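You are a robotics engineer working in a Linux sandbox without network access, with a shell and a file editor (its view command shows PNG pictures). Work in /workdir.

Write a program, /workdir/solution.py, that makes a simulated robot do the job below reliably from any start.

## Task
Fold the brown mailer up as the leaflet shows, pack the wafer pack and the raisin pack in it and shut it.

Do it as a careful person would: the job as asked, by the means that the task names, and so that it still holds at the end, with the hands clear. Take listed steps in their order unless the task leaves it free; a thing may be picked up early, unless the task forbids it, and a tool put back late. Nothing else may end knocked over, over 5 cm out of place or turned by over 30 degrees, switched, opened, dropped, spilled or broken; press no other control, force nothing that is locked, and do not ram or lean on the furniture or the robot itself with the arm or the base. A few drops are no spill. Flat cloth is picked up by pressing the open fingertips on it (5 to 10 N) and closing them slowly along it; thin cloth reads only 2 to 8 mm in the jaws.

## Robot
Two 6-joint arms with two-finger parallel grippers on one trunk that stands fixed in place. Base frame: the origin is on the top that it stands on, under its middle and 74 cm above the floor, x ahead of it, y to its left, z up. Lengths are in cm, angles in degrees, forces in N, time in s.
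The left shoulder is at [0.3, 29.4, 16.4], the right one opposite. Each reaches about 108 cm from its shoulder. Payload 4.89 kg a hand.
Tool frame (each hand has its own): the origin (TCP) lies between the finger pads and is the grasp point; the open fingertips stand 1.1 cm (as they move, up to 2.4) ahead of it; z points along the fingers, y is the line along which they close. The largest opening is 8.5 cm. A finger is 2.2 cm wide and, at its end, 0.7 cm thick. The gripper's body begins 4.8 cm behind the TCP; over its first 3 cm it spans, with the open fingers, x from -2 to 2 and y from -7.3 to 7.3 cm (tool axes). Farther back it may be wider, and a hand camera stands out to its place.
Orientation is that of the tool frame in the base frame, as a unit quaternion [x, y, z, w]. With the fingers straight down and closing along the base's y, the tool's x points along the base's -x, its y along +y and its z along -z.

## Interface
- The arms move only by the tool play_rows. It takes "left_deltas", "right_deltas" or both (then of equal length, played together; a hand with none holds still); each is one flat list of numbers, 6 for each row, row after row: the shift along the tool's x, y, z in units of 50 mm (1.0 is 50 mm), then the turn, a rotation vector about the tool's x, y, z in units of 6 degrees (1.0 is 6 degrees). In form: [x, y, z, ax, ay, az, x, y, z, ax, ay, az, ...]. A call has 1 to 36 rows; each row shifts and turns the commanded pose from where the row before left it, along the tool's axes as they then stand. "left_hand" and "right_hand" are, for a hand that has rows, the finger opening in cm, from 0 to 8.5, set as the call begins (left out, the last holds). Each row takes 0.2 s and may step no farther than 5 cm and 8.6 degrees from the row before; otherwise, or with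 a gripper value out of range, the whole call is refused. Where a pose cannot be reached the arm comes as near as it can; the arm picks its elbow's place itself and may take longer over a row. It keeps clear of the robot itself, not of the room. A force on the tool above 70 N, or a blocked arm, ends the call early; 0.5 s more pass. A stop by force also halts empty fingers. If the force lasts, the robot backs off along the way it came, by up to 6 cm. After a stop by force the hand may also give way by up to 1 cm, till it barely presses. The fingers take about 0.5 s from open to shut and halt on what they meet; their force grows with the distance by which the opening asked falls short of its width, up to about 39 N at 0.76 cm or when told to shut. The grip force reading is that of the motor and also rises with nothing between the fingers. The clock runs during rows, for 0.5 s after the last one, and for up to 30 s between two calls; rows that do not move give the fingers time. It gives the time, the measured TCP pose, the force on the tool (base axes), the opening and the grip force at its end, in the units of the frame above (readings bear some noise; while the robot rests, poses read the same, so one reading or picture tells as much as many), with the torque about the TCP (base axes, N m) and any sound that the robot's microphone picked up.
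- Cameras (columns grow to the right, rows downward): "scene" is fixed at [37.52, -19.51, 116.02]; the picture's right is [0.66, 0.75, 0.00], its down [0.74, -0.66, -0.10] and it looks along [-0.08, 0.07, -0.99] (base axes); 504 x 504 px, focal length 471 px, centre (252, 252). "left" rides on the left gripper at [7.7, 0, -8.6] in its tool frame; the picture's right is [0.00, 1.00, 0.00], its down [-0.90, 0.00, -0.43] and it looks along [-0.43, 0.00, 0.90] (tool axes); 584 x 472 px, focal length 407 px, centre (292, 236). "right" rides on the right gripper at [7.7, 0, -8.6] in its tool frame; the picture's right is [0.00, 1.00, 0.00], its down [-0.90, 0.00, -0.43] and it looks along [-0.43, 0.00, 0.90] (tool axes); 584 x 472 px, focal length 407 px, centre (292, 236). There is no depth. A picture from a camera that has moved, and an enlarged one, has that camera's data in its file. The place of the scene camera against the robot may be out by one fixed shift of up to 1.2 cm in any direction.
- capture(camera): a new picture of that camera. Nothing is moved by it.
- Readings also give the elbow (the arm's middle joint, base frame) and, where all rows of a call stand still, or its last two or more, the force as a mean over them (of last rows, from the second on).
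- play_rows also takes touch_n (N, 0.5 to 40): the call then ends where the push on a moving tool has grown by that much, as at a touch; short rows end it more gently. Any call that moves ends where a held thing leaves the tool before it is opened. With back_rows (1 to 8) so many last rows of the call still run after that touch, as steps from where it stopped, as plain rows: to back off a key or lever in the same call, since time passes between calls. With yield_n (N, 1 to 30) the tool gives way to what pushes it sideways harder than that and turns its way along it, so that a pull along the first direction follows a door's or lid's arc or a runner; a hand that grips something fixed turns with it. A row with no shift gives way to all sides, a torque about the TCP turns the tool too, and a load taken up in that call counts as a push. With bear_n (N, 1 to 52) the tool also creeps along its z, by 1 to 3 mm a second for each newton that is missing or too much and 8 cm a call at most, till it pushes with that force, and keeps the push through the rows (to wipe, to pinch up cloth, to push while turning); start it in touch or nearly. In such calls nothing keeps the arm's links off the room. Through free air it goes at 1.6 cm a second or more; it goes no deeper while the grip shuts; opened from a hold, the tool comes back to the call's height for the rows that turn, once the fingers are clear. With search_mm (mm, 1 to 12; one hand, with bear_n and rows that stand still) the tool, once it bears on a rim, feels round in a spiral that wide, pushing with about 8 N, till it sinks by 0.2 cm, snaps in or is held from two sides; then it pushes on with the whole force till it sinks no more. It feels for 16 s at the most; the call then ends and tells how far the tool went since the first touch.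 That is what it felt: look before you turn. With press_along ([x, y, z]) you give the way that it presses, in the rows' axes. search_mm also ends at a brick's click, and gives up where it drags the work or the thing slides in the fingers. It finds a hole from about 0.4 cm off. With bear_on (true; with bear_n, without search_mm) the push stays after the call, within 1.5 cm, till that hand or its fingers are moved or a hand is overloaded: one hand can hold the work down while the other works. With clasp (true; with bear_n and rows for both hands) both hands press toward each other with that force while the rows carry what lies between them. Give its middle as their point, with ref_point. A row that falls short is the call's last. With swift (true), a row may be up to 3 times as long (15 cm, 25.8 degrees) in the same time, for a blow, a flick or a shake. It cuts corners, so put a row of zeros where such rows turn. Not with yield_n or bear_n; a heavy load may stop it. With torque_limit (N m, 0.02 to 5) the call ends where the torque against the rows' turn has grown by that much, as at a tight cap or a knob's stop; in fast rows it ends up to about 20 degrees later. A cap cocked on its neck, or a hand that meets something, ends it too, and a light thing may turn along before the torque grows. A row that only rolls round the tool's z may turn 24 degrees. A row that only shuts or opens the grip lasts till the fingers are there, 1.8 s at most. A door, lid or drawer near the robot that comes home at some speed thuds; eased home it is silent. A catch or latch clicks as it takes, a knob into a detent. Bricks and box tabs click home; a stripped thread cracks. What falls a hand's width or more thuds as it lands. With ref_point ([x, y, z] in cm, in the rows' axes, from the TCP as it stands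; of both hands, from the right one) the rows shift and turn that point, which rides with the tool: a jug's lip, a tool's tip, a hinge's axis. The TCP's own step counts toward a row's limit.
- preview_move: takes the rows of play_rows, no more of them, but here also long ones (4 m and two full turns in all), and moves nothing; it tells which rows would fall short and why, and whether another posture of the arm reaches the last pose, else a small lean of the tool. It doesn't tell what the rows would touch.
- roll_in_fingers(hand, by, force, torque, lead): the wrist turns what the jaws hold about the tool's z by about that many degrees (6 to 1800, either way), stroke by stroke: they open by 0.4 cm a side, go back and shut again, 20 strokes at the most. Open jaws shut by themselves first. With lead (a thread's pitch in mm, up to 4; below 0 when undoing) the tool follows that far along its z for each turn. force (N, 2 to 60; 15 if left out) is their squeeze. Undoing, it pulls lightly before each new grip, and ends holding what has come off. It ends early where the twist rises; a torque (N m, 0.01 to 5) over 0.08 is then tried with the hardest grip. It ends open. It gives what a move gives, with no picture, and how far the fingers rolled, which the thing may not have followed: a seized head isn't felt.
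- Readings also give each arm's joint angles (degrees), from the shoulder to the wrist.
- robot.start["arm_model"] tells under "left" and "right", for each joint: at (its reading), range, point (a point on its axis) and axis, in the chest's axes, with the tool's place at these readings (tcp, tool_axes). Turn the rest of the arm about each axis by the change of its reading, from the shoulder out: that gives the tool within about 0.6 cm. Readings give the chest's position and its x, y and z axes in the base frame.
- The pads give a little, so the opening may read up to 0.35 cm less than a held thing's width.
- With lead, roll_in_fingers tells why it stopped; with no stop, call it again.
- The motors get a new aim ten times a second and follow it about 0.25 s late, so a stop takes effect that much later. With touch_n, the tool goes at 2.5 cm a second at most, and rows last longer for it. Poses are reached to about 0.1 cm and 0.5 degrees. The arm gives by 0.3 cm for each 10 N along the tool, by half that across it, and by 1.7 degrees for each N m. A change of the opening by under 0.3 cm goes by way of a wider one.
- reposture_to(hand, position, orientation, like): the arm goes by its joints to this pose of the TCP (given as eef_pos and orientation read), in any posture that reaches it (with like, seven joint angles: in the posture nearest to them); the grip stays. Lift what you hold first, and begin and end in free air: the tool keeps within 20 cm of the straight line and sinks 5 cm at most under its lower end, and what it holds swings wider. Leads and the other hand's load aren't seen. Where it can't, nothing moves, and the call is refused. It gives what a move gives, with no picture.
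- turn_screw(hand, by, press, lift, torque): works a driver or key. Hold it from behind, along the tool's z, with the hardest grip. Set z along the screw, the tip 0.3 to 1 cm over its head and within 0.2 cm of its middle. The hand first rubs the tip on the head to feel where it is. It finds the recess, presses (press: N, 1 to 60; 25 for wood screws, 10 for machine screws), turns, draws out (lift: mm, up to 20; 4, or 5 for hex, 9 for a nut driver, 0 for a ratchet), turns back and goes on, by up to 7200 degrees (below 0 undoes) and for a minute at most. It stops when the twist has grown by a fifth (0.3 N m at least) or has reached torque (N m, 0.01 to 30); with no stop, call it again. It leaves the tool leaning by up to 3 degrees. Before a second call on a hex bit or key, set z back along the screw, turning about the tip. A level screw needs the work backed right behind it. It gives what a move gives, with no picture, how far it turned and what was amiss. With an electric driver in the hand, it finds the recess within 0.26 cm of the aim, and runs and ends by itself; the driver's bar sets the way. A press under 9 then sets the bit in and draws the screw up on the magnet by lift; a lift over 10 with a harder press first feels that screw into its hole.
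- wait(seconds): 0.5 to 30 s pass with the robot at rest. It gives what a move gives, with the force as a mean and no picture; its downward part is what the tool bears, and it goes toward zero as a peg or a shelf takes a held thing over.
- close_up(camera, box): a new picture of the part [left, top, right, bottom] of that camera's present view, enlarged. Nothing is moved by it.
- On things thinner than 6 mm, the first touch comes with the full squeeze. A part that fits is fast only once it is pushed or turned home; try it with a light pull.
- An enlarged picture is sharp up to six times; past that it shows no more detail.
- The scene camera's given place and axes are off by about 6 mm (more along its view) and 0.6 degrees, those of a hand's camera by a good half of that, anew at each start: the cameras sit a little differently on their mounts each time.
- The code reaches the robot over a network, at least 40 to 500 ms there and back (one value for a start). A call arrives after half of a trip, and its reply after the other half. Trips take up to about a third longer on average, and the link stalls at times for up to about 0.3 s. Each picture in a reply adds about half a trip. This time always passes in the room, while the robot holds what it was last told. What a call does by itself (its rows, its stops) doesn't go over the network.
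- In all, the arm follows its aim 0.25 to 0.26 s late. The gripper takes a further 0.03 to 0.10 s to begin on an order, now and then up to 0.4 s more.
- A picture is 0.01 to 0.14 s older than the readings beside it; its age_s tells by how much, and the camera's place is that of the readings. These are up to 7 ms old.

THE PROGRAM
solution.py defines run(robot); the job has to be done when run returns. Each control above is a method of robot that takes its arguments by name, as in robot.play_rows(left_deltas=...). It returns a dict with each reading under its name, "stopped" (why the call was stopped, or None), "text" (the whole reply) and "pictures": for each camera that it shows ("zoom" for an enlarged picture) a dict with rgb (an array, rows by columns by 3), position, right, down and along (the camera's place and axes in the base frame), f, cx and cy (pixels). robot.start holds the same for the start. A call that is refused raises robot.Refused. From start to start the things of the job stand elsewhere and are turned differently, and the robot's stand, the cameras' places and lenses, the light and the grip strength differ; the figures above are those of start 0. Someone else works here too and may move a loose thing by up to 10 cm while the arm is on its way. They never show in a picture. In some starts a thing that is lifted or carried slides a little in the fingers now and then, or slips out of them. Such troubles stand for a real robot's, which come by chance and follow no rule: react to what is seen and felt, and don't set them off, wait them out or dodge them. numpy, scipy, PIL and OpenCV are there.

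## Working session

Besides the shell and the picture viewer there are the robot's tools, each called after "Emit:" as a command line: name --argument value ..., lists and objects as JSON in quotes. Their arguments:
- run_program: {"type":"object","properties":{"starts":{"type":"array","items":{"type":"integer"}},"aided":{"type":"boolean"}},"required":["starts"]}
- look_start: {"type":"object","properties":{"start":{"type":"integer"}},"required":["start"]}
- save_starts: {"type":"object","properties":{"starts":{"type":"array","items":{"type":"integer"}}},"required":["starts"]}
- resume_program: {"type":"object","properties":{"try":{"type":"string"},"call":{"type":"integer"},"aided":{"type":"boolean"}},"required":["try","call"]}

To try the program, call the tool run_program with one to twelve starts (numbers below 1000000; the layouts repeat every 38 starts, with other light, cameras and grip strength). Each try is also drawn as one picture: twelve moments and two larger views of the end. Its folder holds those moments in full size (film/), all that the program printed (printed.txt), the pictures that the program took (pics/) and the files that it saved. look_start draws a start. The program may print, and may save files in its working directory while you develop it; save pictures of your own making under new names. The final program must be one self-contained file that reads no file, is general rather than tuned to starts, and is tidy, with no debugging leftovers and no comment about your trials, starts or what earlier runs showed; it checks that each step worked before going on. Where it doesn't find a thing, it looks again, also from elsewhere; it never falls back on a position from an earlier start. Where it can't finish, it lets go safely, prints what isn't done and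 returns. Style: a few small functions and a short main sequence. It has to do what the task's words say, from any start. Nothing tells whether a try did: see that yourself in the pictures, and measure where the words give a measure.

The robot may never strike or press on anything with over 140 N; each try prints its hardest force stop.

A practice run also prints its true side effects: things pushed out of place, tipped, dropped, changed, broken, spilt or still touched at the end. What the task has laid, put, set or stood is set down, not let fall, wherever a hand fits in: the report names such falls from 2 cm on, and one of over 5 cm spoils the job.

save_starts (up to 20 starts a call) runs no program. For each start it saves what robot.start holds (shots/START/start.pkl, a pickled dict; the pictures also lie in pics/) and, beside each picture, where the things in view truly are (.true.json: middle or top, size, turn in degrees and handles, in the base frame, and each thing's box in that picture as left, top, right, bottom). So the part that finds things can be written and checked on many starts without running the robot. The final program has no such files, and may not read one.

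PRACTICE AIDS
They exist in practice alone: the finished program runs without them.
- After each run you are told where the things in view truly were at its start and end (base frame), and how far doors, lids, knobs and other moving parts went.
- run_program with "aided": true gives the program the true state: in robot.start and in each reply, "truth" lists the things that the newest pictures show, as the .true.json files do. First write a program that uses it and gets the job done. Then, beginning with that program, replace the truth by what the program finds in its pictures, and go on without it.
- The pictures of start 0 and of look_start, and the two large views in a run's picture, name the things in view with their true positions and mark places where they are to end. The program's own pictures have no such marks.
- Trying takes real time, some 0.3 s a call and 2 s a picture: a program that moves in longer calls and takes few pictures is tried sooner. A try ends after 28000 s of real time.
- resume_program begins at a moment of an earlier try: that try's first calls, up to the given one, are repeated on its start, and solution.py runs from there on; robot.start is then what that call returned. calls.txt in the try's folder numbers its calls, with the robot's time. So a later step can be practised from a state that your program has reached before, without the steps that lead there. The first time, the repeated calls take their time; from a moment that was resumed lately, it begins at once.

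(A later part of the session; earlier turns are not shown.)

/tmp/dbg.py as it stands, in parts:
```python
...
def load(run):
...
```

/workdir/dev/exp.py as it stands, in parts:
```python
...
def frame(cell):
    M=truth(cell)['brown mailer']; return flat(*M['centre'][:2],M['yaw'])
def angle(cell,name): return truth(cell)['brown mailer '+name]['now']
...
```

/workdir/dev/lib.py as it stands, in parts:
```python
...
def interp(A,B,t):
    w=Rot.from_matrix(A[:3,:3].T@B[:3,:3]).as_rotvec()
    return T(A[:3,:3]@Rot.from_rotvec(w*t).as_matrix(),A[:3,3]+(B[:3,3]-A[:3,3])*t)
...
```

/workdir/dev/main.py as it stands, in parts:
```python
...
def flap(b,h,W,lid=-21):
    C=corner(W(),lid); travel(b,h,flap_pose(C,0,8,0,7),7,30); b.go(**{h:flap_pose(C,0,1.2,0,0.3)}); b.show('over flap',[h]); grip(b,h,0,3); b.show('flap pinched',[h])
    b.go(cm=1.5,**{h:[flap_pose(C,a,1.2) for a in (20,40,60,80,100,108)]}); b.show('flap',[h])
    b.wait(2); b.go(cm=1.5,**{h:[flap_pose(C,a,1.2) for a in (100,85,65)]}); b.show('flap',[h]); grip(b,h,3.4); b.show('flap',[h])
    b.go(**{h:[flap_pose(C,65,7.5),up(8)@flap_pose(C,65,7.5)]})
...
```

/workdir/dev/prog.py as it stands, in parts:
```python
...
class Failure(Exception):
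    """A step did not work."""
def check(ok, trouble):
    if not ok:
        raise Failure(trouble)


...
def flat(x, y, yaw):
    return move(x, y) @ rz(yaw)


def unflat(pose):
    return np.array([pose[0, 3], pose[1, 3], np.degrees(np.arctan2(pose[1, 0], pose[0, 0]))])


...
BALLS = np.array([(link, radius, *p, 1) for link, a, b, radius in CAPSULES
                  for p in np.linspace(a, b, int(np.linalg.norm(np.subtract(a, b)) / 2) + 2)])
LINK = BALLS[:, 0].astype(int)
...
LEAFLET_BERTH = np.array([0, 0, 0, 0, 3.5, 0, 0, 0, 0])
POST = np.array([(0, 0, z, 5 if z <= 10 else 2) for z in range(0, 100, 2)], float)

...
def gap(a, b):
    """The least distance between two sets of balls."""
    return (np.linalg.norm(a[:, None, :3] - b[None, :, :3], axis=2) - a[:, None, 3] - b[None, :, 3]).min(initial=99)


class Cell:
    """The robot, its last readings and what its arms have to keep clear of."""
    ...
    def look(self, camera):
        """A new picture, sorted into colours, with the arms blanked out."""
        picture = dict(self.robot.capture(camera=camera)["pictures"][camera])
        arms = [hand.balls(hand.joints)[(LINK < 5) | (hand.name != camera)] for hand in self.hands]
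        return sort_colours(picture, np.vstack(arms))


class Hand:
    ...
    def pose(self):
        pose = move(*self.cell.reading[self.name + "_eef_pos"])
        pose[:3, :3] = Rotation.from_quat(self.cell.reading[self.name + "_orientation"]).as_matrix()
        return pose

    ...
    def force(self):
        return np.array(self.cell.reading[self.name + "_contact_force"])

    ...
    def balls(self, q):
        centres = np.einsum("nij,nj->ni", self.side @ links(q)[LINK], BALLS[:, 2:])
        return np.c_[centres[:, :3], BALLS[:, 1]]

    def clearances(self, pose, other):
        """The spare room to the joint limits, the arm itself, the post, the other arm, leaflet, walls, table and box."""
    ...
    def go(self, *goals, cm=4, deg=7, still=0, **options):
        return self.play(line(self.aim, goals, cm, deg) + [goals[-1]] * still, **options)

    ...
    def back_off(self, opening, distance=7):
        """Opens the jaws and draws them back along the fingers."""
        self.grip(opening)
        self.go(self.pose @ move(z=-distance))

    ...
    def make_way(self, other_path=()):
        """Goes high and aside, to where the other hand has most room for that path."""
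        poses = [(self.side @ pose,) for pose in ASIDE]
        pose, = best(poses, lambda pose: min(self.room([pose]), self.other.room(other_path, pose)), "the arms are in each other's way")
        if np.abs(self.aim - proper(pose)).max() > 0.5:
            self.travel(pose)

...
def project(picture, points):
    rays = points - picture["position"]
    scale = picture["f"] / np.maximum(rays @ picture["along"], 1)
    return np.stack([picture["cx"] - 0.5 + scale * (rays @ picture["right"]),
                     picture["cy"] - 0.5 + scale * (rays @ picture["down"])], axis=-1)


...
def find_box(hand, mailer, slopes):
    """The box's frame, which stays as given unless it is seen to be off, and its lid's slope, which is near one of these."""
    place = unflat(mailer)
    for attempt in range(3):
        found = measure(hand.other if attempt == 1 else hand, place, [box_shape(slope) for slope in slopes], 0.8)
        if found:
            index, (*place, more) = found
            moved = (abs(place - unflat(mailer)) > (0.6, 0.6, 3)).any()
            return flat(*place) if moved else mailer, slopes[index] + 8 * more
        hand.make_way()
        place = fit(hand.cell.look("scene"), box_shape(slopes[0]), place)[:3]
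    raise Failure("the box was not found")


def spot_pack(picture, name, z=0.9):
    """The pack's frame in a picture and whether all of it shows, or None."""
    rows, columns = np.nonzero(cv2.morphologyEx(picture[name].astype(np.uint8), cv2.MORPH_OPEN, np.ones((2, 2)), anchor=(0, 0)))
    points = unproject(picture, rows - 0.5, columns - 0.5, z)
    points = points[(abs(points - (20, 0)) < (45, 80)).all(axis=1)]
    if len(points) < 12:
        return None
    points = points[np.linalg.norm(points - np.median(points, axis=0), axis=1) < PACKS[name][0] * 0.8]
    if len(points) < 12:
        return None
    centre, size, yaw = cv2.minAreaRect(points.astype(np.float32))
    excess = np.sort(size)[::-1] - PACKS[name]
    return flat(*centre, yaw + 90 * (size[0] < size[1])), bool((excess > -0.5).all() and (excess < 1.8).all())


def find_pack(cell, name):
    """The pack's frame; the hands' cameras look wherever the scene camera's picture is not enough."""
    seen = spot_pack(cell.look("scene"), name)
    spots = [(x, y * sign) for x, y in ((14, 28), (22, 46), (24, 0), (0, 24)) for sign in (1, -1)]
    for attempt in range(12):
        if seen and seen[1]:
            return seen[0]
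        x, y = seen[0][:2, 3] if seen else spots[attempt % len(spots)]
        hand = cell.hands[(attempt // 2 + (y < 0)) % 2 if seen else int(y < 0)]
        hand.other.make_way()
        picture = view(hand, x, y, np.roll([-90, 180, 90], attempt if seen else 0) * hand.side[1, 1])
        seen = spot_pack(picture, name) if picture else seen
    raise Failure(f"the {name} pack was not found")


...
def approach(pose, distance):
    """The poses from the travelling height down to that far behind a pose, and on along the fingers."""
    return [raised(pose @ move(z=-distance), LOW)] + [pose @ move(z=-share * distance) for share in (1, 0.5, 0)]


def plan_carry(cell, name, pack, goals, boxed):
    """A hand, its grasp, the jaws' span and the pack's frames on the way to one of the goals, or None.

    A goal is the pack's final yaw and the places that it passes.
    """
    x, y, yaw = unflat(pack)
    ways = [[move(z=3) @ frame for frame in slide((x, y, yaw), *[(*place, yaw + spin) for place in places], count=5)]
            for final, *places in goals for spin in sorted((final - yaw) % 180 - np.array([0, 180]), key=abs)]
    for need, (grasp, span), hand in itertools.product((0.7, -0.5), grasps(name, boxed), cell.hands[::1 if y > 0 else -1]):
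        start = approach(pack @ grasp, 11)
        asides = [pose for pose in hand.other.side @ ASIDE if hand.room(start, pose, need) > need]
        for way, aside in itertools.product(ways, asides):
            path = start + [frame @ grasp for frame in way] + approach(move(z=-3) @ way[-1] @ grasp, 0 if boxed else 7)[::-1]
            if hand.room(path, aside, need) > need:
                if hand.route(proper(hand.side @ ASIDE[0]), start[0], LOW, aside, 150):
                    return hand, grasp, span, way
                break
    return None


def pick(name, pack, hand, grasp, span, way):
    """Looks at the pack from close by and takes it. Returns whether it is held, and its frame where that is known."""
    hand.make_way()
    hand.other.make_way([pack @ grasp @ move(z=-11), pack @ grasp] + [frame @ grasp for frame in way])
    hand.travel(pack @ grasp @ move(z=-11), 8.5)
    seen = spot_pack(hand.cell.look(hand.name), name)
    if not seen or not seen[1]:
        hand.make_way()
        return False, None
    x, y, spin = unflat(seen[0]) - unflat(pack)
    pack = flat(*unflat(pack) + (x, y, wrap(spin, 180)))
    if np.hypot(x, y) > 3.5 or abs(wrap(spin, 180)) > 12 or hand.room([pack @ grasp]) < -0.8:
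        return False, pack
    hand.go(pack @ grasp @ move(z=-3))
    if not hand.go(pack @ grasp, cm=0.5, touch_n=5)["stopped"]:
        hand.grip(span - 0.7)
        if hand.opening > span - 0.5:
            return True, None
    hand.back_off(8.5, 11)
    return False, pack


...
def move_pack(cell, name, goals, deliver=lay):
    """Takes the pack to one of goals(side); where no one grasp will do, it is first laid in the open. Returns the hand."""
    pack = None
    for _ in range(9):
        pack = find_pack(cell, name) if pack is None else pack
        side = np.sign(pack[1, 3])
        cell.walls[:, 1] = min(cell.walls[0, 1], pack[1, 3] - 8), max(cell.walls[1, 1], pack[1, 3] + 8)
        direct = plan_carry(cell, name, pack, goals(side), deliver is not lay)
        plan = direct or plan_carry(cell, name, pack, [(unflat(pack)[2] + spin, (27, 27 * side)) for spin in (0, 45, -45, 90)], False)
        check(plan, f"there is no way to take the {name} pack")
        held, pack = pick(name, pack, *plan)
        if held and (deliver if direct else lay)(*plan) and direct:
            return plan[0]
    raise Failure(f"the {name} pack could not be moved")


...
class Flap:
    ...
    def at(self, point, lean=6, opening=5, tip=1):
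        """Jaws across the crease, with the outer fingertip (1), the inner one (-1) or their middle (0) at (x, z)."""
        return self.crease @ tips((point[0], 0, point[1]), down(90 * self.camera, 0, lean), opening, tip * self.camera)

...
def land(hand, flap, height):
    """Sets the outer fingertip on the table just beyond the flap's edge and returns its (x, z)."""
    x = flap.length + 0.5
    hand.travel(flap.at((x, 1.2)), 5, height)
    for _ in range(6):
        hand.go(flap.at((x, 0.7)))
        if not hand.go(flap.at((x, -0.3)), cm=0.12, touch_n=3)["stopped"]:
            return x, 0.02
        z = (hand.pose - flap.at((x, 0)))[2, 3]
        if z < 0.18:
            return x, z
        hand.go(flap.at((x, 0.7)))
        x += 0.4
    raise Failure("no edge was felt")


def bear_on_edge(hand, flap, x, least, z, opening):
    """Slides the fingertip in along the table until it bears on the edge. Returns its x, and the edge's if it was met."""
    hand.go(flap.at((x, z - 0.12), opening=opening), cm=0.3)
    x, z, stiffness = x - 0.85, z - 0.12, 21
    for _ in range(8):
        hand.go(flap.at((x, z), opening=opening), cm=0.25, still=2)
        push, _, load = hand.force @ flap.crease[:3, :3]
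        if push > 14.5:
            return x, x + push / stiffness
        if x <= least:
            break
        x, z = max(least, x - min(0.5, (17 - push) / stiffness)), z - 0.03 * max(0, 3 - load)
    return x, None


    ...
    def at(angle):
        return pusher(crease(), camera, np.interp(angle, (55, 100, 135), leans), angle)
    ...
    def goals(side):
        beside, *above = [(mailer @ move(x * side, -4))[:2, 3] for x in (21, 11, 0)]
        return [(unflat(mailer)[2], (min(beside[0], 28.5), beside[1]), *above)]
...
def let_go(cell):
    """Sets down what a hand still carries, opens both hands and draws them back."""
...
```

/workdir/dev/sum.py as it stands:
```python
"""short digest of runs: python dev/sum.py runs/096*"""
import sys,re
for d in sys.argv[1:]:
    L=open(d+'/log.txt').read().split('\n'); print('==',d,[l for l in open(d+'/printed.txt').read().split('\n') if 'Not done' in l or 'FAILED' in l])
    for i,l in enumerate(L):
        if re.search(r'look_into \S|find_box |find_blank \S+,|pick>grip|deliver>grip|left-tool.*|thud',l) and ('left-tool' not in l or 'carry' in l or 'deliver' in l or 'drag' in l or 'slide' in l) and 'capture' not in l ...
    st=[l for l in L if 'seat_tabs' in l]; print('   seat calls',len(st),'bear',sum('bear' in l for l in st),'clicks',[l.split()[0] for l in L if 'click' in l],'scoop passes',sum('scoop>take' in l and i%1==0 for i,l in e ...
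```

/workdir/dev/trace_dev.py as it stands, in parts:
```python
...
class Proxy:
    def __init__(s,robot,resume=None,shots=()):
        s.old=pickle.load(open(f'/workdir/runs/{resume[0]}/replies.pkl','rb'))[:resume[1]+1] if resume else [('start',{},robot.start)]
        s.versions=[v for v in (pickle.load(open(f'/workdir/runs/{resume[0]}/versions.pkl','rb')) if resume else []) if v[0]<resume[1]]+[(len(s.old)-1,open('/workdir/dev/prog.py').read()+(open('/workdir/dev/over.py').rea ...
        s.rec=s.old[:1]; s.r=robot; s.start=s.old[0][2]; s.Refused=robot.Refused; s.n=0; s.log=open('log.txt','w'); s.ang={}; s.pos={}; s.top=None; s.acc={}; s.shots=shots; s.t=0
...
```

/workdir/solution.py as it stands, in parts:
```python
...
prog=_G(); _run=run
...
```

```bash
cd /workdir && cat > /tmp/bod.py <<'E'
import sys,pickle,glob,os; sys.path.insert(0,'/workdir/dev')
from prog import *
np.set_printoptions(precision=1,suppress=True,linewidth=200)
near=[]
for run in sorted(glob.glob('/workdir/runs/09[6-9]*')+glob.glob('/workdir/runs/100*')):
    if not os.path.exists(run+'/replies.pkl'): continue
    L=open(run+'/log.txt').read()
    rec=pickle.load(open(run+'/replies.pkl','rb'))
    class R: start=rec[0][2]
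    cell=Cell(R)
    for n,(name,k,r) in enumerate(rec):
        if name!='play_rows' or not isinstance(r,dict): continue
        h=cell.hands['right_deltas' in k]
        if "robot's body" in r['text']:
            cell.reading=r; q=h.joints; B=h.balls(q); j=np.argmin([gap(b[None],POST) for b in B])
            print(os.path.basename(run),n,h.name,h.pose[:3,3],q,h.clearances(h.pose,h.other.balls(h.other.joints))[:4],LINK[j],BALLS[j][2:5],B[j])
        elif not r['stopped']:
            cell.reading=r; q=h.joints
            if q is None: continue
            B=h.balls(q); g=gap(B,POST)-2
            if g<0.8:
                j=np.argmin([gap(b[None],POST) for b in B]); near.append((round(g,1),LINK[j],tuple(BALLS[j][2:5].round()),tuple(B[j][:3].round())))
for x in sorted(set(near))[:60]: print(x[0],x[1],np.array(x[2]),np.array(x[3]))
E
python /tmp/bod.py
```

```text
096_start201 290 left [  8.6 -26.1   3.9] [ 72.2  34.8  92.5 127.7  78.  -88.6] [69.5 24.9  4.6  0.1] 2 [  0. -14.   0.] [-0.6 14.4 51.3  5.8]
097_start207 316 left [13.3 14.   3.5] [ 18.2 -19.4 158.1 123.4  63.3  59.1] [ 3.9  0.2  9.3 27.3] 5 [ 8.   0.  -9.6] [11.9 12.6 15.9  2. ]
097_start208 287 left [13.3 14.1  2.9] [ 19.  -18.1 158.9 126.8  63.9  61. ] [ 3.1 -0.3  8.8 27.1] 5 [ 8.   0.  -9.6] [11.7 12.4 15.2  2. ]
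099_start222 19 right [-10.8 -15.1  32.5] [ 95.3 -16.5 104.4  68.1  88.1  94.8] [57.6 19.2  4.4 13.4] 3 [ 11.  -12.7   0. ] [-10.8  -6.   54.9   4. ]
099_start222 20 right [-10.7 -15.1  32.5] [ 95.3 -16.6 104.4  68.2  88.1  94.8] [57.6 19.2  4.4 13.4] 3 [ 11.  -12.7   0. ] [-10.8  -6.   54.9   4. ]
099_start222 309 right [-14.  -10.7  48.8] [97.9 -9.  74.7 53.5 84.8 95.5] [60.7 24.1  5.4 14.3] 3 [0.  0.2 0. ] [  1.6 -13.3  74.5   4. ]
099_start222 310 right [-14.1 -10.8  48.7] [97.9 -9.2 75.1 53.8 84.9 95.5] [61.1 24.2  5.4 14.3] 5 [  0.    0.  -26.2] [-12.5  -5.   74.2   4. ]
099_start223 261 left [13.3 13.9  3.5] [ 18.  -19.1 158.3 123.9  62.8  58.8] [ 3.7  0.1  9.3 27.3] 5 [ 8.   0.  -9.6] [11.9 12.6 15.8  2. ]
099_start223 277 right [16.4 -2.3 16.6] [ 51.8  36.5  83.4  41.1  82.9 -88.2] [69.4 17.9  6.7  0.6] 2 [  0. -14.   0.] [ 10.1 -13.   50.6   5.8]
099_start223 278 left [13.5 13.9  3.2] [ 18.1 -18.3 158.5 125.4  62.9  59. ] [ 3.5 -0.1  9.2  0.6] 5 [ 8.   0.  -9.6] [12.  12.5 15.6  2. ]
100_start233 60 left [23.8 42.   2.8] [ -6.5 -14.9 159.1 133.  118.  -67. ] [ 2.9 -0.4 15.2 32.8] 1 [ 0. -2.  0.] [ 7.8 26.3 16.4  6. ]
100_start237 22 right [  8.5 -19.8  17.1] [ 84.  -13.  131.1  84.5 124.  -24.9] [30.9  8.9 -0.4 17.8] 3 [ 11.  -12.7   0. ] [-3.7 -6.6 33.3  4. ]
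100_start237 24 right [  8.5 -19.8  17.1] [ 83.8 -13.  131.   84.5 123.9 -25. ] [31.   8.9 -0.5 17.8] 3 [ 11.  -12.7   0. ] [-3.6 -6.5 33.3  4. ]
100_start237 26 right [  8.5 -19.8  17.1] [ 83.8 -13.  131.   84.5 123.9 -25. ] [31.   8.9 -0.5 17.8] 3 [ 11.  -12.7   0. ] [-3.6 -6.5 33.3  4. ]
-1.7 5 [ 0. -4. -6.] [ 7.  2. 10.]
-1.5 5 [ 0. -4. -6.] [ 7.  2. 10.]
-1.5 5 [ 0. -4. -6.] [ 8.  2. 10.]
-1.3 5 [ 0. -4. -6.] [7. 2. 9.]
-1.3 5 [ 0. -4. -6.] [ 8.  2. 10.]
-1.2 5 [ 0. -4. -6.] [ 8.  2. 10.]
-1.0 5 [ 0. -4. -6.] [ 8.  2. 10.]
-0.9 5 [ 0. -4. -6.] [ 8.  2. 10.]
-0.5 3 [ 11. -13.   0.] [-4. -7. 33.]
-0.5 5 [ 0. -4. -6.] [ 8.  2. 10.]
-0.0 2 [  0. -14.   0.] [ 9.  4. 41.]
0.4 2 [  0. -14.   0.] [ 9.  4. 41.]
0.5 5 [ 0. -4. -6.] [9. 2. 8.]
0.6 2 [  0. -14.   0.] [10. -3. 39.]
0.6 5 [ 0. -4. -6.] [9. 2. 7.]
0.6 5 [ 0. -4. -6.] [9. 3. 7.]
0.6 5 [ 0. -4. -6.] [10.  2.  8.]
0.7 2 [  0. -14.   0.] [10. -3. 39.]
0.7 2 [  0. -14.   0.] [10. -2. 37.]
0.7 2 [  0. -14.   0.] [10.  1. 34.]
0.7 2 [  0. -14.   0.] [10.  2. 37.]
0.7 2 [  0. -14.   0.] [11. -1. 34.]
0.7 5 [  0.   0. -14.] [11. -0. 13.]
0.8 2 [  0. -14.   0.] [10. -2. 37.]
0.8 2 [  0. -14.   0.] [11.  1. 34.]
0.8 5 [  0.   0. -14.] [11. -0. 13.]
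```

```bash
cd /workdir && python - <<'E'
import sys,json; sys.path.insert(0,'dev')
from prog import *
from PIL import Image
p={k:np.array(v) for k,v in json.load(open('runs/100_start231/pics/022_scene.json')).items()}
for u,v in [(188,258),(160,160),(126,50),(133,268),(230,268),(193,305)]:
    r=p['along']*p['f']+(u-252)*p['right']+(v-252)*p['down']; print((u,v),(p['position']+r*(0-p['position'][1])/r[1]).round(1))
ims=[]
for f in ['runs/100_start231/pics/022_scene','shots/3/pics/000_scene','runs/100_start237/pics/006_scene','runs/100_start221/pics/006_scene','runs/100_start225/pics/006_scene','runs/100_start236/pics/006_scene']:
    try: p={k:np.array(v) for k,v in json.load(open(f+'.json')).items()}
    except Exception as e: print(e); continue
    im=np.array(Image.open(f+'.png').convert('RGB'))
    for pts,c in (([(0,0,z) for z in range(0,100,5)],(255,0,0)),([(-0.25*max(z-10,0),0,z) for z in range(0,100,5)],(0,255,0))):
        for q in project(p,np.array(pts,float)): cv2.circle(im,tuple(int(t) for t in q),2,c,-1)
    ims.append(im)
Image.fromarray(np.hstack(ims[:3])).save('/tmp/o.png') if len(ims)<6 else Image.fromarray(np.vstack([np.hstack(ims[:3]),np.hstack(ims[3:])])).save('/tmp/o.png')
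E
```

```text
(188, 258) [-1.8  0.   9.3]
(160, 160) [-5.5  0.  27.3]
(126, 50) [-9.4  0.  44.2]
(133, 268) [-12.4   0.    6.7]
(230, 268) [5.9 0.  7.6]
(193, 305) [-1.4  0.  -0.7]
[Errno 2] No such file or directory: 'runs/100_start237/pics/006_scene.json'
```

View /tmp/o.png

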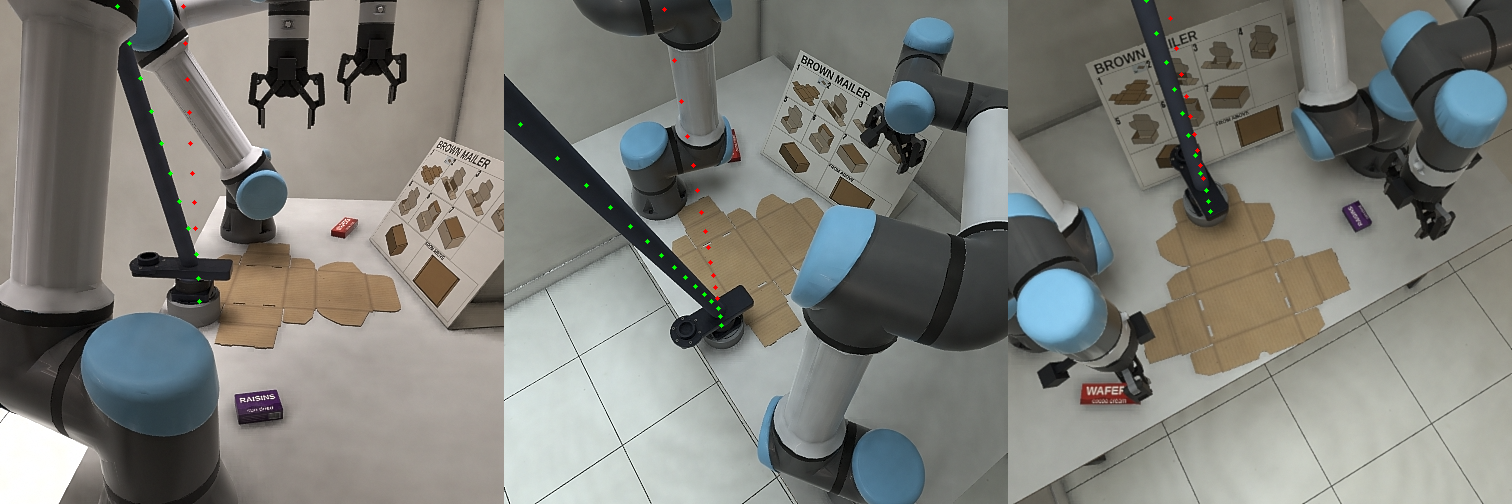

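```bash
cd /workdir && python dev/sum.py runs/100_start2{23,25,30,32,33,34,35,36,38} | cut -c1-170; sed -n 18,130p runs/100_start236/log.txt | grep -v "make_way\|view>travel" | cut -c1-120
```

```text
== runs/100_start223 []
   = find_blank 0.85,17.55,-106.63
   40 pick>grip   r:7.8,-20.4,2.6 F0,-1,4 o6.22/37 |
   = find_blank 20.57,14.75,87.91
   = find_blank 20.30,-17.32,92.24
   316 pick>grip   l:30.3,50.2,2.9 F-0,0,0 o3.93/36 |
   321 deliver>grip   l:22.0,-5.0,3.3 F0,-0,-1 o4.79/0 |
   = look_into 0.14,-0.24
   = look_into 0.47,2.66
   339 pick>grip   r:28.5,-45.7,2.5 F-2,0,3 o6.19/36 |
   344 deliver>grip   r:23.3,-3.2,2.9 F-1,-0,-0 o7.0/0 |
   = look_into -0.13,-1.84
   = find_box 21.50,-4.00,115.00 110.68
   = find_box 21.50,-4.00,115.00 0.0
   seat calls 23 bear 5 clicks ['199', '254'] scoop passes 4 nudges 0
== runs/100_start225 []
   = find_blank 7.58,18.25,-62.19
   40 pick>grip   r:27.4,-16.2,2.9 F1,1,1 o4.19/20 |
   = find_blank 20.70,14.91,88.00
   = find_blank 20.18,-17.38,92.12
   323 pick>grip   l:24.4,54.3,3.1 F-0,0,1 o3.96/19 |
   328 deliver>grip   l:21.9,-4.8,4.2 F-1,-1,0 o4.8/0 |
   = look_into -0.38,0.20
   = look_into -0.48,2.54
   355 pick>grip   r:28.4,-45.3,2.8 F-1,-0,0 o4.19/23 |
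   356 lay>carry   r:27.5,-28.6,5.8 F-0,-0,-0 o3.59/0 | !! left-tool 12
   378 pick>grip   r:28.1,-36.2,3.0 F-0,-0,-0 o4.21/20 |
   402 pick>grip   l:27.1,-27.0,2.3 F-0,-0,1 o6.21/20 |
   407 deliver>grip   l:23.1,-3.4,2.7 F-0,-0,-0 o6.99/0 |
   = look_into -0.29,-1.49
   = find_box 21.50,-4.00,115.00 112.2
   = find_box 21.50,-4.00,115.00 0.0
   seat calls 23 bear 5 clicks ['201', '256'] scoop passes 4 nudges 0
== runs/100_start230 []
   = find_blank 23.40,1.60,78.98
   27 pick>grip   r:5.5,-22.6,2.7 F0,0,-0 o3.94/19 |
   43 pick>grip   r:13.1,24.4,2.9 F-0,-1,0 o4.2/26 |
   = find_blank 26.91,15.93,83.85
   304 pick>grip   r:28.7,-45.1,2.9 F0,0,-0 o3.94/19 |
   309 deliver>grip   r:25.2,4.5,3.3 F-0,0,0 o4.81/0 |
   = look_into 0.18,0.06
   = look_into 0.06,2.55
   327 pick>grip   l:28.7,44.5,2.9 F1,-0,0 o4.22/22 |
   341 pick>grip   l:27.3,27.3,2.5 F-1,-0,2 o6.22/22 |
   346 deliver>grip   l:26.8,3.0,2.9 F-0,0,-1 o7.0/0 |
   = look_into 0.02,-1.88
   = find_box 25.00,4.00,65.00 110.24
   = find_box 25.00,4.00,65.00 0.0
   seat calls 29 bear 7 clicks ['185', '241'] scoop passes 4 nudges 0
== runs/100_start232 []
   = find_blank 25.11,-0.42,94.75
   34 pick>grip   r:24.4,37.3,3.0 F-0,0,0 o4.2/19 |
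   = find_blank 27.16,15.75,84.15
   300 pick>grip   r:23.9,-46.5,2.9 F0,-0,0 o3.98/20 |
   315 pick>grip   r:26.1,-28.4,2.9 F0,-0,0 o3.97/20 |
   320 deliver>grip   r:25.4,4.5,3.4 F1,0,-1 o4.84/0 |
   = look_into 0.21,0.49
   = look_into 0.22,2.10
   338 pick>grip   l:28.4,44.2,2.9 F0,-0,0 o4.19/20 |
   354 pick>grip   r:27.1,26.9,2.4 F0,1,1 o6.24/19 |
   359 deliver>grip   r:26.6,3.2,2.8 F0,-0,-1 o7.0/0 |
   = look_into 0.14,-1.70
   = find_box 25.00,4.00,65.00 117.48
   = find_box 25.00,4.00,65.00 9.440000000000001
   seat calls 22 bear 5 clicks ['170', '226'] scoop passes 4 nudges 0
== runs/100_start233 []
   = find_blank 29.82,-0.71,93.68
   27 pick>grip   r:29.6,-34.3,2.9 F-1,0,-0 o3.32/0 |
   45 pick>grip   l:22.8,-30.4,2.9 F-0,1,-1 o3.98/18 |
   61 pick>grip   l:23.8,41.9,2.8 F1,0,0 o6.18/24 |
   = find_blank 26.91,16.18,84.65
   322 pick>grip   r:28.9,-45.2,2.9 F0,1,1 o3.96/20 |
   327 deliver>grip   r:25.1,4.5,3.6 F0,0,0 o4.89/0 |
   = look_into 0.10,-0.09
   = look_into 0.33,2.24
   345 pick>grip   l:28.4,45.3,2.5 F0,1,-0 o6.19/23 |
   350 deliver>grip   l:26.8,3.1,2.9 F-1,1,-0 o6.98/0 |
   = look_into -0.25,-1.66
   = find_box 25.00,4.00,65.00 112.32
   = find_box 25.00,4.00,65.00 0.0
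   seat calls 28 bear 7 clicks ['200', '258'] scoop passes 4 nudges 0
== runs/100_start234 []
   = find_blank 16.47,7.17,83.94
   42 pick>grip   r:23.5,-25.8,3.0 F-0,0,1 o3.94/25 |
   61 pick>grip   r:20.1,35.9,2.9 F-0,-1,0 o4.21/26 |
   = find_blank 26.75,15.97,83.31
   323 pick>grip   r:29.1,-45.9,3.1 F1,-2,-0 o3.91/25 |
   328 deliver>grip   r:25.2,5.0,3.5 F-0,0,0 o4.83/0 |
   = look_into 0.22,0.05
   = look_into 0.28,2.39
   365 pick>grip   l:24.6,52.1,2.5 F0,1,0 o6.21/26 |
   381 pick>grip   r:27.7,26.9,2.4 F-0,-1,-0 o6.2/25 |
   386 deliver>grip   r:26.8,3.2,2.8 F-0,-0,1 o7.02/0 |
   = look_into -0.02,-1.67
   = find_box 25.00,4.00,65.00 115.24
   = find_box 25.00,4.00,65.00 0.0
   seat calls 28 bear 6 clicks ['205', '260'] scoop passes 4 nudges 0
== runs/100_start235 []
   = find_blank 28.32,5.28,68.80
   27 pick>grip   r:23.7,-32.3,3.0 F0,1,1 o3.94/17 |
   41 pick>grip   l:25.5,32.1,2.9 F-0,0,1 o4.2/18 |
   = find_blank 26.93,16.00,84.25
   301 pick>grip   r:28.7,-45.5,2.9 F-0,1,-0 o3.96/18 |
   306 deliver>grip   r:25.3,4.6,3.3 F-1,-0,0 o4.74/0 |
   = look_into 0.26,-0.12
   = look_into 0.35,2.42
   324 pick>grip   l:28.6,45.3,2.8 F1,0,1 o4.22/18 |
   340 pick>grip   r:26.9,27.1,2.4 F-1,-1,1 o6.2/18 |
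   345 deliver>grip   r:26.6,3.3,2.8 F-0,0,-0 o6.98/0 |
   = look_into -0.05,-1.65
   = find_box 25.00,4.00,65.00 110.6
   = find_box 25.00,4.00,65.00 0.0
   seat calls 30 bear 8 clicks ['180', '237'] scoop passes 4 nudges 0
== runs/100_start236 []
   = find_blank 11.83,9.88,-90.94
   45 pick>grip   l:25.1,39.0,2.8 F0,0,-0 o3.93/25 |
   69 pick>grip   l:15.1,-24.5,3.1 F0,-0,-0 o4.2/25 |
   = find_blank 3.75,9.47,-89.99
   = find_blank 20.26,14.39,88.32
   = find_blank 20.50,-17.49,92.10
   405 pick>grip   l:29.0,45.6,2.8 F-0,-0,1 o3.91/24 |
   410 deliver>grip   l:22.2,-5.0,4.0 F0,-0,1 o4.84/0 |
   = look_into -0.62,0.05
   = look_into 0.20,3.23
   437 pick>grip   r:28.3,-45.1,2.9 F0,0,0 o4.21/25 |
   461 pick>grip   l:28.1,-27.4,2.4 F-1,1,0 o6.21/25 |
   466 deliver>grip   l:23.4,-3.5,3.0 F-1,0,0 o7.01/0 |
   = look_into -0.62,-1.18
   = find_box 21.50,-4.00,115.00 111.88
   = find_box 21.50,-4.00,115.00 0.0
   seat calls 21 bear 4 clicks ['280', '338'] scoop passes 7 nudges 1
== runs/100_start238 []
   = find_blank 22.66,3.48,107.81
   27 pick>grip   r:21.2,-25.4,2.9 F0,0,0 o3.93/17 |
   41 pick>grip   l:28.7,35.8,2.8 F1,0,0 o3.53/0 |
   56 pick>grip   l:34.2,36.3,2.8 F0,0,0 o4.22/20 |
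   = find_blank 26.95,16.02,83.73
   321 pick>grip   r:28.9,-46.0,3.0 F-0,-1,0 o3.94/18 |
   326 deliver>grip   r:25.3,4.5,3.3 F-0,0,0 o4.77/0 |
   = look_into -0.05,-0.35
   = look_into 0.11,2.52
   349 pick>grip   l:28.6,45.4,2.9 F1,0,0 o4.18/20 |
   365 pick>grip   r:27.5,27.0,2.3 F-0,-0,-1 o6.19/21 |
   370 deliver>grip   r:26.5,3.2,2.7 F0,-0,-0 o7.02/0 |
   = look_into -0.45,-1.26
   = find_box 25.00,4.00,65.00 112.8
   = find_box 25.00,4.00,65.00 0.0
   seat calls 32 bear 14 clicks ['193', '256'] scoop passes 4 nudges 0
    = fit 11.91,10.00,-90.98,0.00 
    = find_blank 11.83,9.88,-90.94 
16 fetch>find_pack capture scene  | 
    = spot_pack None 
21 find_pack>view capture left  | 
    = spot_pack 24.39,39.56,10.08 True
22 fetch>find_pack capture scene  | 
    = spot_pack None 
25 find_pack>view capture left  | 
    = spot_pack None 
30 find_pack>view capture right  | 
    = spot_pack 13.56,-24.58,22.75 True
31 fetch>drag_blank capture scene  | 
    = fit 12.23,9.81,-91.00,-1.89 
32 move_pack>find_pack capture scene  | 
    = spot_pack None 
37 find_pack>view capture left  | 
    = spot_pack 24.38,39.54,9.97 True
40 pick>travel   l:31.0,40.4,14.0 F-0,-0,-1 o8.51/0 | 
41 pick>travel   l:30.9,40.8,12.2 F-1,1,1 o8.51/0 | 
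42 move_pack>pick capture left  | 
    = spot_pack 24.04,38.72,9.82 True
43 move_pack>pick   l:26.7,39.4,5.3 F0,0,1 o8.51/0 | 
44 move_pack>pick   l:25.1,39.0,2.8 F0,-0,0 o8.51/0 | 
45 pick>grip   l:25.1,39.0,2.8 F0,0,-0 o3.93/25 | 
46 lay>carry   l:29.1,45.9,5.7 F-0,-0,-0 o3.93/24 | 
47 lay>carry   l:29.1,46.0,3.8 F0,-1,-1 o3.93/25 | 
48 lay>carry   l:29.0,45.8,2.8 F-0,0,0 o3.93/24 | !! touch 6
49 back_off>grip   l:29.0,45.8,2.8 F-0,-0,1 o8.52/0 | 
50 lay>back_off   l:32.3,45.9,8.9 F-0,1,-1 o8.52/0 | 
53 move_pack>find_pack capture scene  | 
    = spot_pack None 
56 find_pack>view capture left  | 
    = spot_pack None 
61 find_pack>view capture right  | 
    = spot_pack 13.60,-24.56,22.93 True
64 pick>travel   l:19.7,-22.1,13.6 F-0,1,-0 o8.52/0 | 
65 pick>travel   l:19.8,-21.9,12.5 F-0,1,1 o8.52/0 | 
66 move_pack>pick capture left  | 
    = spot_pack 13.95,-24.94,22.69 True
67 move_pack>pick   l:16.4,-24.2,5.7 F-0,-0,-2 o8.52/0 | 
68 move_pack>pick   l:15.1,-24.5,3.0 F1,0,0 o8.52/0 | 
69 pick>grip   l:15.1,-24.5,3.1 F0,-0,-0 o4.2/25 | 
70 lay>carry   l:28.7,-44.8,6.1 F-0,0,-1 o4.2/25 | 
71 lay>carry   l:28.7,-44.6,4.1 F1,-1,0 o4.2/25 | 
72 lay>carry   l:28.6,-44.5,3.1 F0,0,1 o4.2/25 | !! touch 6
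73 back_off>grip   l:28.6,-44.5,3.1 F-0,0,-0 o8.47/0 | 
74 lay>back_off   l:30.7,-41.4,9.2 F-1,-0,-0 o8.47/0 | 
79 nudge>travel   l:26.0,9.6,14.2 F-0,-1,0 o8.47/0 | 
80 nudge>travel   l:25.5,9.8,2.0 F-0,-1,1 o8.47/0 | 
81 nudge>press   l:25.7,9.7,1.4 F-1,1,6 o8.57/3 | 
82 press>bear   l:25.7,9.7,1.3 F-2,3,14 o8.57/3 | 
83 drag_blank>nudge   l:14.2,9.7,1.3 F4,0,10 o8.62/6 | 
89 measure>view capture right  | 
92 measure>view capture right  | 
    = fit 3.68,9.32,-89.84,0.06 
    = fit 3.83,9.62,-90.14,0.09 
    = find_blank 3.75,9.47,-89.99 
93 fetch>drag_blank capture scene  | 
    = fit 4.00,9.47,-90.11,-1.69 
94 hold>travel   r:18.6,3.8,13.9 F0,1,-1 o8.52/0 | 
95 hold>travel   r:18.9,4.0,2.2 F1,-0,1 o8.52/0 | 
96 hold>press   r:18.9,3.8,1.8 F0,-0,2 o8.52/0 | 
97 press>bear   r:18.9,3.9,1.7 F-2,0,40 o8.58/2 | 
98 fetch>drag_blank capture scene  | 
    = fit 4.00,9.47,-90.11,-1.81 
99 land>travel   l:30.7,9.4,13.7 F-1,1,0 o4.99/0 | 
100 land>travel   l:30.4,9.2,3.5 F-0,0,0 o4.99/0 | 
101 scoop>land   l:30.5,9.2,3.2 F0,0,-0 o4.99/0 | 
102 scoop>land   l:30.4,9.4,2.4 F-0,-1,-0 o4.99/0 | 
    = land 6.16,0.02 
103 scoop>bear_on_edge   l:30.4,9.4,2.6 F0,-0,-0 o4.99/0 | 
104 scoop>bear_on_edge   l:29.6,9.3,2.6 F1,0,3 o4.99/1 | 
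105 scoop>bear_on_edge   l:29.1,9.4,2.7 F2,-1,3 o4.99/0 | 
106 scoop>bear_on_edge   l:28.6,9.4,2.6 F2,1,4 o5.05/2 | 
107 scoop>bear_on_edge   l:28.1,9.5,2.6 F2,-0,3 o5.01/1 | 
```

```bash
cd /workdir && grep -n "seat_tabs\|roll_side" runs/100_start238/log.txt | cut -d: -f2- | cut -c1-130 | awk 'NR>9' | head -90; grep -c "bear " runs/100_start238/log.txt
```

```text
180 fold_side>roll_side   r:27.4,7.0,7.0 F0,3,6 o4.45/3 | 
181 fold_side>roll_side   r:27.4,7.3,6.6 F0,2,2 o3.25/2 | 
182 fold_side>roll_side   r:27.5,7.5,6.5 F0,8,4 o2.34/3 | 
183 fold_side>roll_side   r:27.5,7.5,6.3 F0,11,4 o1.7/9 | 
184 fold_side>roll_side   r:27.5,7.2,6.1 F-1,2,2 o1.19/16 | 
185 seat_tabs>grip   r:27.5,7.2,6.0 F2,1,1 o2.04/1 | 
186 fold_side>seat_tabs   r:25.1,7.5,5.1 F2,2,0 o2.09/2 | 
187 seat_tabs>grip   r:25.1,7.4,5.1 F0,-3,1 o1.03/10 | 
188 fold_side>seat_tabs   r:25.2,7.4,3.7 F-0,-6,8 o0.92/8 | 
189 seat_tabs>bear   r:25.4,7.4,3.3 F-9,-12,47 o0.98/9 | 
190 seat_tabs>grip   r:25.4,7.4,3.2 F-9,-14,47 o0.98/27 | 
191 seat_tabs>grip   r:25.4,7.4,3.3 F-2,-1,5 o1.52/0 | 
192 seat_tabs>grip   r:25.4,7.4,3.3 F-1,-1,4 o0.92/6 | 
193 fold_side>seat_tabs   r:25.2,7.4,3.4 F2,-5,-1 o0.98/7 | !! heard: click, click
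194 seat_tabs>bear   r:25.3,7.4,3.2 F-1,-1,2 o0.98/7 | !! left-tool 5
195 seat_tabs>bear   r:25.3,7.4,3.3 F-1,-4,5 o0.98/7 | !! left-tool 4
196 seat_tabs>bear   r:25.2,7.4,3.3 F-1,-3,4 o0.98/6 | !! left-tool 1
197 seat_tabs>bear   r:25.2,7.4,3.3 F-2,-3,5 o0.98/7 | !! left-tool 1
198 fold_side>seat_tabs   r:25.2,7.5,3.4 F-6,-11,5 o0.98/8 | 
199 seat_tabs>bear   r:25.2,7.4,3.3 F-1,-3,4 o0.98/7 | !! left-tool 3
200 seat_tabs>bear   r:25.2,7.4,3.3 F-2,-4,5 o0.98/7 | !! left-tool 3
201 seat_tabs>bear   r:25.2,7.4,3.2 F-2,-4,5 o0.98/7 | !! left-tool 3
202 seat_tabs>bear   r:25.2,7.5,3.2 F-2,-4,5 o0.98/8 | !! left-tool 2
203 fold_side>seat_tabs   r:25.4,7.7,5.4 F0,0,0 o2.98/0 | 
204 fold_side>seat_tabs   r:29.6,7.2,11.2 F0,0,-1 o2.98/0 | 
236 roll_side>scoop   l:27.5,0.1,8.0 F-0,6,7 o5.07/4 | 
237 roll_side>scoop   l:27.5,4.6,4.9 F0,0,-1 o5.0/0 | 
238 roll_side>scoop   l:27.7,3.2,2.8 F0,0,0 o5.0/0 | 
241 roll_side>grip   l:27.5,-0.1,6.2 F-0,2,1 o5.01/1 | 
242 fold_side>roll_side   l:27.5,-12.1,11.3 F-1,0,2 o5.01/0 | 
243 fold_side>roll_side wait   | 
244 fold_side>roll_side   l:28.1,2.4,16.3 F1,0,1 o5.01/0 | 
245 fold_side>roll_side   l:28.2,5.3,10.0 F-0,0,-0 o4.26/0 | 
246 fold_side>roll_side   l:28.1,-3.2,11.3 F0,0,1 o4.26/0 | 
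247 fold_side>roll_side   l:28.0,-7.1,6.8 F-1,-3,4 o4.35/2 | 
248 fold_side>roll_side   l:28.0,-7.3,6.5 F2,-2,2 o3.22/2 | 
249 fold_side>roll_side   l:28.0,-7.3,6.4 F-1,-6,4 o2.38/4 | 
250 fold_side>roll_side   l:28.0,-7.4,6.2 F-1,-9,2 o1.72/10 | 
251 fold_side>roll_side   l:28.0,-7.2,6.1 F-1,-6,2 o1.38/21 | 
252 seat_tabs>grip   l:28.0,-7.2,6.1 F-0,-2,-1 o2.0/1 | 
253 fold_side>seat_tabs   l:25.6,-7.2,5.2 F2,-3,1 o2.0/2 | 
254 seat_tabs>grip   l:25.6,-7.1,5.1 F1,4,2 o1.21/14 | 
255 fold_side>seat_tabs   l:25.8,-7.0,3.8 F1,5,8 o0.97/8 | 
256 seat_tabs>bear   l:25.9,-7.0,3.2 F0,2,1 o0.97/8 | !! heard: click, click | left-tool 5
257 seat_tabs>bear   l:25.9,-7.0,3.2 F0,3,3 o0.97/7 | !! left-tool 4
258 seat_tabs>bear   l:25.8,-7.1,3.3 F-1,12,14 o0.97/8 | 
259 fold_side>seat_tabs   l:25.8,-7.1,3.5 F-0,8,0 o0.97/8 | 
260 seat_tabs>bear   l:25.8,-7.1,3.2 F-0,3,4 o0.97/8 | !! left-tool 5
261 seat_tabs>bear   l:25.9,-7.1,3.2 F-7,13,45 o0.92/8 | 
262 fold_side>seat_tabs   l:25.7,-7.3,5.5 F-0,-0,0 o2.99/0 | 
263 fold_side>seat_tabs   l:30.0,-7.5,10.9 F0,-1,-1 o2.99/0 | 
22
```

```bash
cd /workdir && python - <<'E'
p=open('dev/prog.py').read()
def sub(a,b):
    global p
    assert p.count(a)==1,(p.count(a),a); p=p.replace(a,b)
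sub('''POST = np.array([(0, 0, z, 5 if z <= 10 else 2) for z in range(0, 100, 2)], float)''',
'''POST = np.array([(np.interp(z, (7, 44), (0, -8)), 0, z, 2) for z in range(8, 100, 2)]
                + [(0, 0, z, 5) for z in range(0, 11, 2)] + [(x, 0, 8, 2.5) for x in (-5, -7, -9)])''')
sub('''    """The pack's frame in a picture and whether all of it shows, or None."""''',
'''    """The pack's frame in a picture and whether that is sure, or None. It is if all of it shows, and not at a grazing angle."""''')
sub('''    return flat(*centre, yaw + 90 * (size[0] < size[1])), bool((excess > -0.5).all() and (excess < 1.8).all())''',
'''    ray = picture["position"] - (*centre, z)
    return flat(*centre, yaw + 90 * (size[0] < size[1])), -0.5 < excess.min() and excess.max() < 1.8 and ray @ ray < 220 * ray[2]''')
sub('''def find_pack(cell, name):
    """The pack's frame; the hands' cameras look wherever the scene camera's picture is not enough."""
    seen = spot_pack(cell.look("scene"), name)
''','''def find_pack(cell, name, seen=None):
    """The pack's frame. The hands' cameras look wherever a given sighting, or the scene camera's, is not enough."""
    seen = seen or spot_pack(cell.look("scene"), name)
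''')
sub('''def plan_carry(cell, name, pack, goals, boxed):
    """A hand, its grasp, the jaws' span and the pack's frames on the way to one of the goals, or None.

    A goal is the pack's final yaw and the places that it passes.
    """''','''def plan_carry(cell, name, pack, goals, boxed, shunned):
    """A hand, its grasp, the jaws' span and the pack's frames on the way to one of the goals, or None.

    A goal is the pack's final yaw and the places that it passes. Grasps like the shunned ones are left out.
    """''')
sub('''        start = approach(pack @ grasp, 11)
''','''        if any(hand is used and np.allclose(grasp[:3, :3], tried[:3, :3]) for used, tried in shunned):
            continue
        start = approach(pack @ grasp, 11)
''')
sub('''Returns whether it is held, and its frame where that is known."""''','''Returns whether it is held, or else how it was last seen."""''')
sub('''        hand.make_way()
        return False, None
''','''        return False, seen or (pack, False)
''')
sub('''< -0.8:
        return False, pack
''','''< -0.8:
        return False, (pack, True)
''')
sub('''    hand.back_off(8.5, 11)
    return False, pack
''','''    hand.back_off(8.5, 11)
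    return False, (pack, True)
''')
a=p.index('    pack = None\n    for _ in range(9):'); b=p.index('    raise Failure(f"the {name} pack could not be moved")')
p=p[:a]+'''    seen, shunned = None, []
    for _ in range(9):
        pack = find_pack(cell, name, seen)
        side = np.sign(pack[1, 3])
        cell.walls[:, 1] = min(cell.walls[0, 1], pack[1, 3] - 8), max(cell.walls[1, 1], pack[1, 3] + 8)
        in_the_open = [(unflat(pack)[2] + spin, (27, 27 * side)) for spin in (0, 45, -45, 90)]
        direct = plan_carry(cell, name, pack, goals(side), deliver is not lay, shunned)
        plan = direct or plan_carry(cell, name, pack, in_the_open, False, shunned)
        check(plan, f"there is no way to take the {name} pack")
        try:
            held, seen = pick(name, pack, *plan)
            if held and (deliver if direct else lay)(*plan) and direct:
                return plan[0]
        except Failure:
            let_go(cell)
            seen, shunned = None, shunned + [plan[:2]]
'''+p[b:]
sub('''just beyond the flap's edge and returns its (x, z)."""''','''just beyond the flap's edge and returns its x and the table's z."""''')
sub('''        if not hand.go(flap.at((x, -0.3)), cm=0.12, touch_n=3)["stopped"]:
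            return x, 0.02
        z = (hand.pose - flap.at((x, 0)))[2, 3]
        if z < 0.18:
            return x, z
''','''        if not hand.go(flap.at((x, -0.6)), cm=0.12, touch_n=3)["stopped"]:
            hand.aim = hand.pose
        z = (hand.pose - flap.at((x, 0)))[2, 3]
        if z < 0.18:
            return x, max(z, 0.04)
''')
sub('''Returns its x, and the edge's if it was met."""
    hand.go(flap.at((x, z - 0.12), opening=opening), cm=0.3)
    x, z, stiffness = x - 0.85, z - 0.12, 21
''','''Returns its x, and the edge's if it was met."""
    x, z, stiffness = x - 0.85, z - 0.12, 21
    hand.go(flap.at((x + 0.85, z), opening=opening), cm=0.3, still=2)
    if hand.force[2] < 1:  # The table ends here, and the fingertip must not catch on its rim.
        z += 0.2
        hand.go(flap.at((x + 0.85, z), opening=opening))
''')
open('dev/prog.py','w').write(p)
E
grep -h -A1 "= land" runs/100*/log.txt runs/099*/log.txt runs/098*/log.txt | grep bear_on | sed 's/.*F[^,]*,[^,]*,\([^ ]*\) .*/\1/' | sort -n | uniq -c | tr '\n' ' '; echo; grep -h "bear_on_edge.*o7\|bear_on_edge.*o6.9" runs/*_start2*/log.txt | grep -v "l:3[34]" | head -20;  grep -n "def let_go" -A12 dev/prog.py
```

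```text
      2 -0       6 1      39 2      49 3      20 4      10 5       2 6       1 7 
116 scoop>bear_on_edge   l:29.3,9.4,2.1 F-0,-1,0 o7.07/0 | 
117 scoop>bear_on_edge   l:28.5,9.5,2.3 F0,0,3 o7.07/0 | 
118 scoop>bear_on_edge   l:28.0,9.5,2.2 F2,0,3 o7.13/2 | 
119 scoop>bear_on_edge   l:27.4,9.5,2.3 F1,-1,2 o7.07/0 | 
120 scoop>bear_on_edge   l:26.9,9.4,2.2 F2,0,2 o7.12/1 | 
121 scoop>bear_on_edge   l:26.5,9.4,2.2 F2,0,6 o7.17/4 | 
122 scoop>bear_on_edge   l:26.5,9.4,2.2 F5,0,7 o7.17/3 | 
129 scoop>bear_on_edge   l:29.4,9.4,2.1 F0,-0,-1 o7.0/0 | 
130 scoop>bear_on_edge   l:28.6,9.4,2.2 F2,-0,3 o7.1/2 | 
131 scoop>bear_on_edge   l:28.1,9.4,2.2 F3,1,4 o7.1/2 | 
132 scoop>bear_on_edge   l:27.7,9.3,2.2 F2,-0,6 o7.1/3 | 
133 scoop>bear_on_edge   l:27.1,9.2,2.2 F2,0,3 o7.1/2 | 
134 scoop>bear_on_edge   l:26.6,9.3,2.2 F3,1,5 o7.1/3 | 
135 scoop>bear_on_edge   l:26.4,9.4,2.2 F2,-1,3 o7.1/2 | 
142 scoop>bear_on_edge   l:29.2,9.4,2.1 F0,-1,-1 o7.07/0 | 
143 scoop>bear_on_edge   l:28.7,9.4,2.1 F11,3,0 o7.19/6 | 
144 scoop>bear_on_edge   l:28.6,9.5,2.2 F16,3,1 o7.27/8 | 
1239:def let_go(cell):
1240-    """Sets down what a hand still carries, opens both hands and draws them back."""
1241-    for hand in cell.hands * 2:
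1242-        with contextlib.suppress(Failure, cell.robot.Refused):
1243-            hand.aim, hand.other.load = hand.pose, 0
1244-            if hand.opening > 3 and cell.reading[hand.name + "_finger_force"] > 10:
1245-                hand.go(move(z=2 - hand.aim[2, 3]) @ hand.aim, cm=0.5, touch_n=3)
1246-            if hand.aim[2, 3] < HIGH - 1:
1247-                hand.back_off(np.clip(hand.opening + 1, 5.5, 8.5), 5)
1248-                hand.go(raised(hand.aim, HIGH))
1249-
1250-
1251-def run(robot):
```

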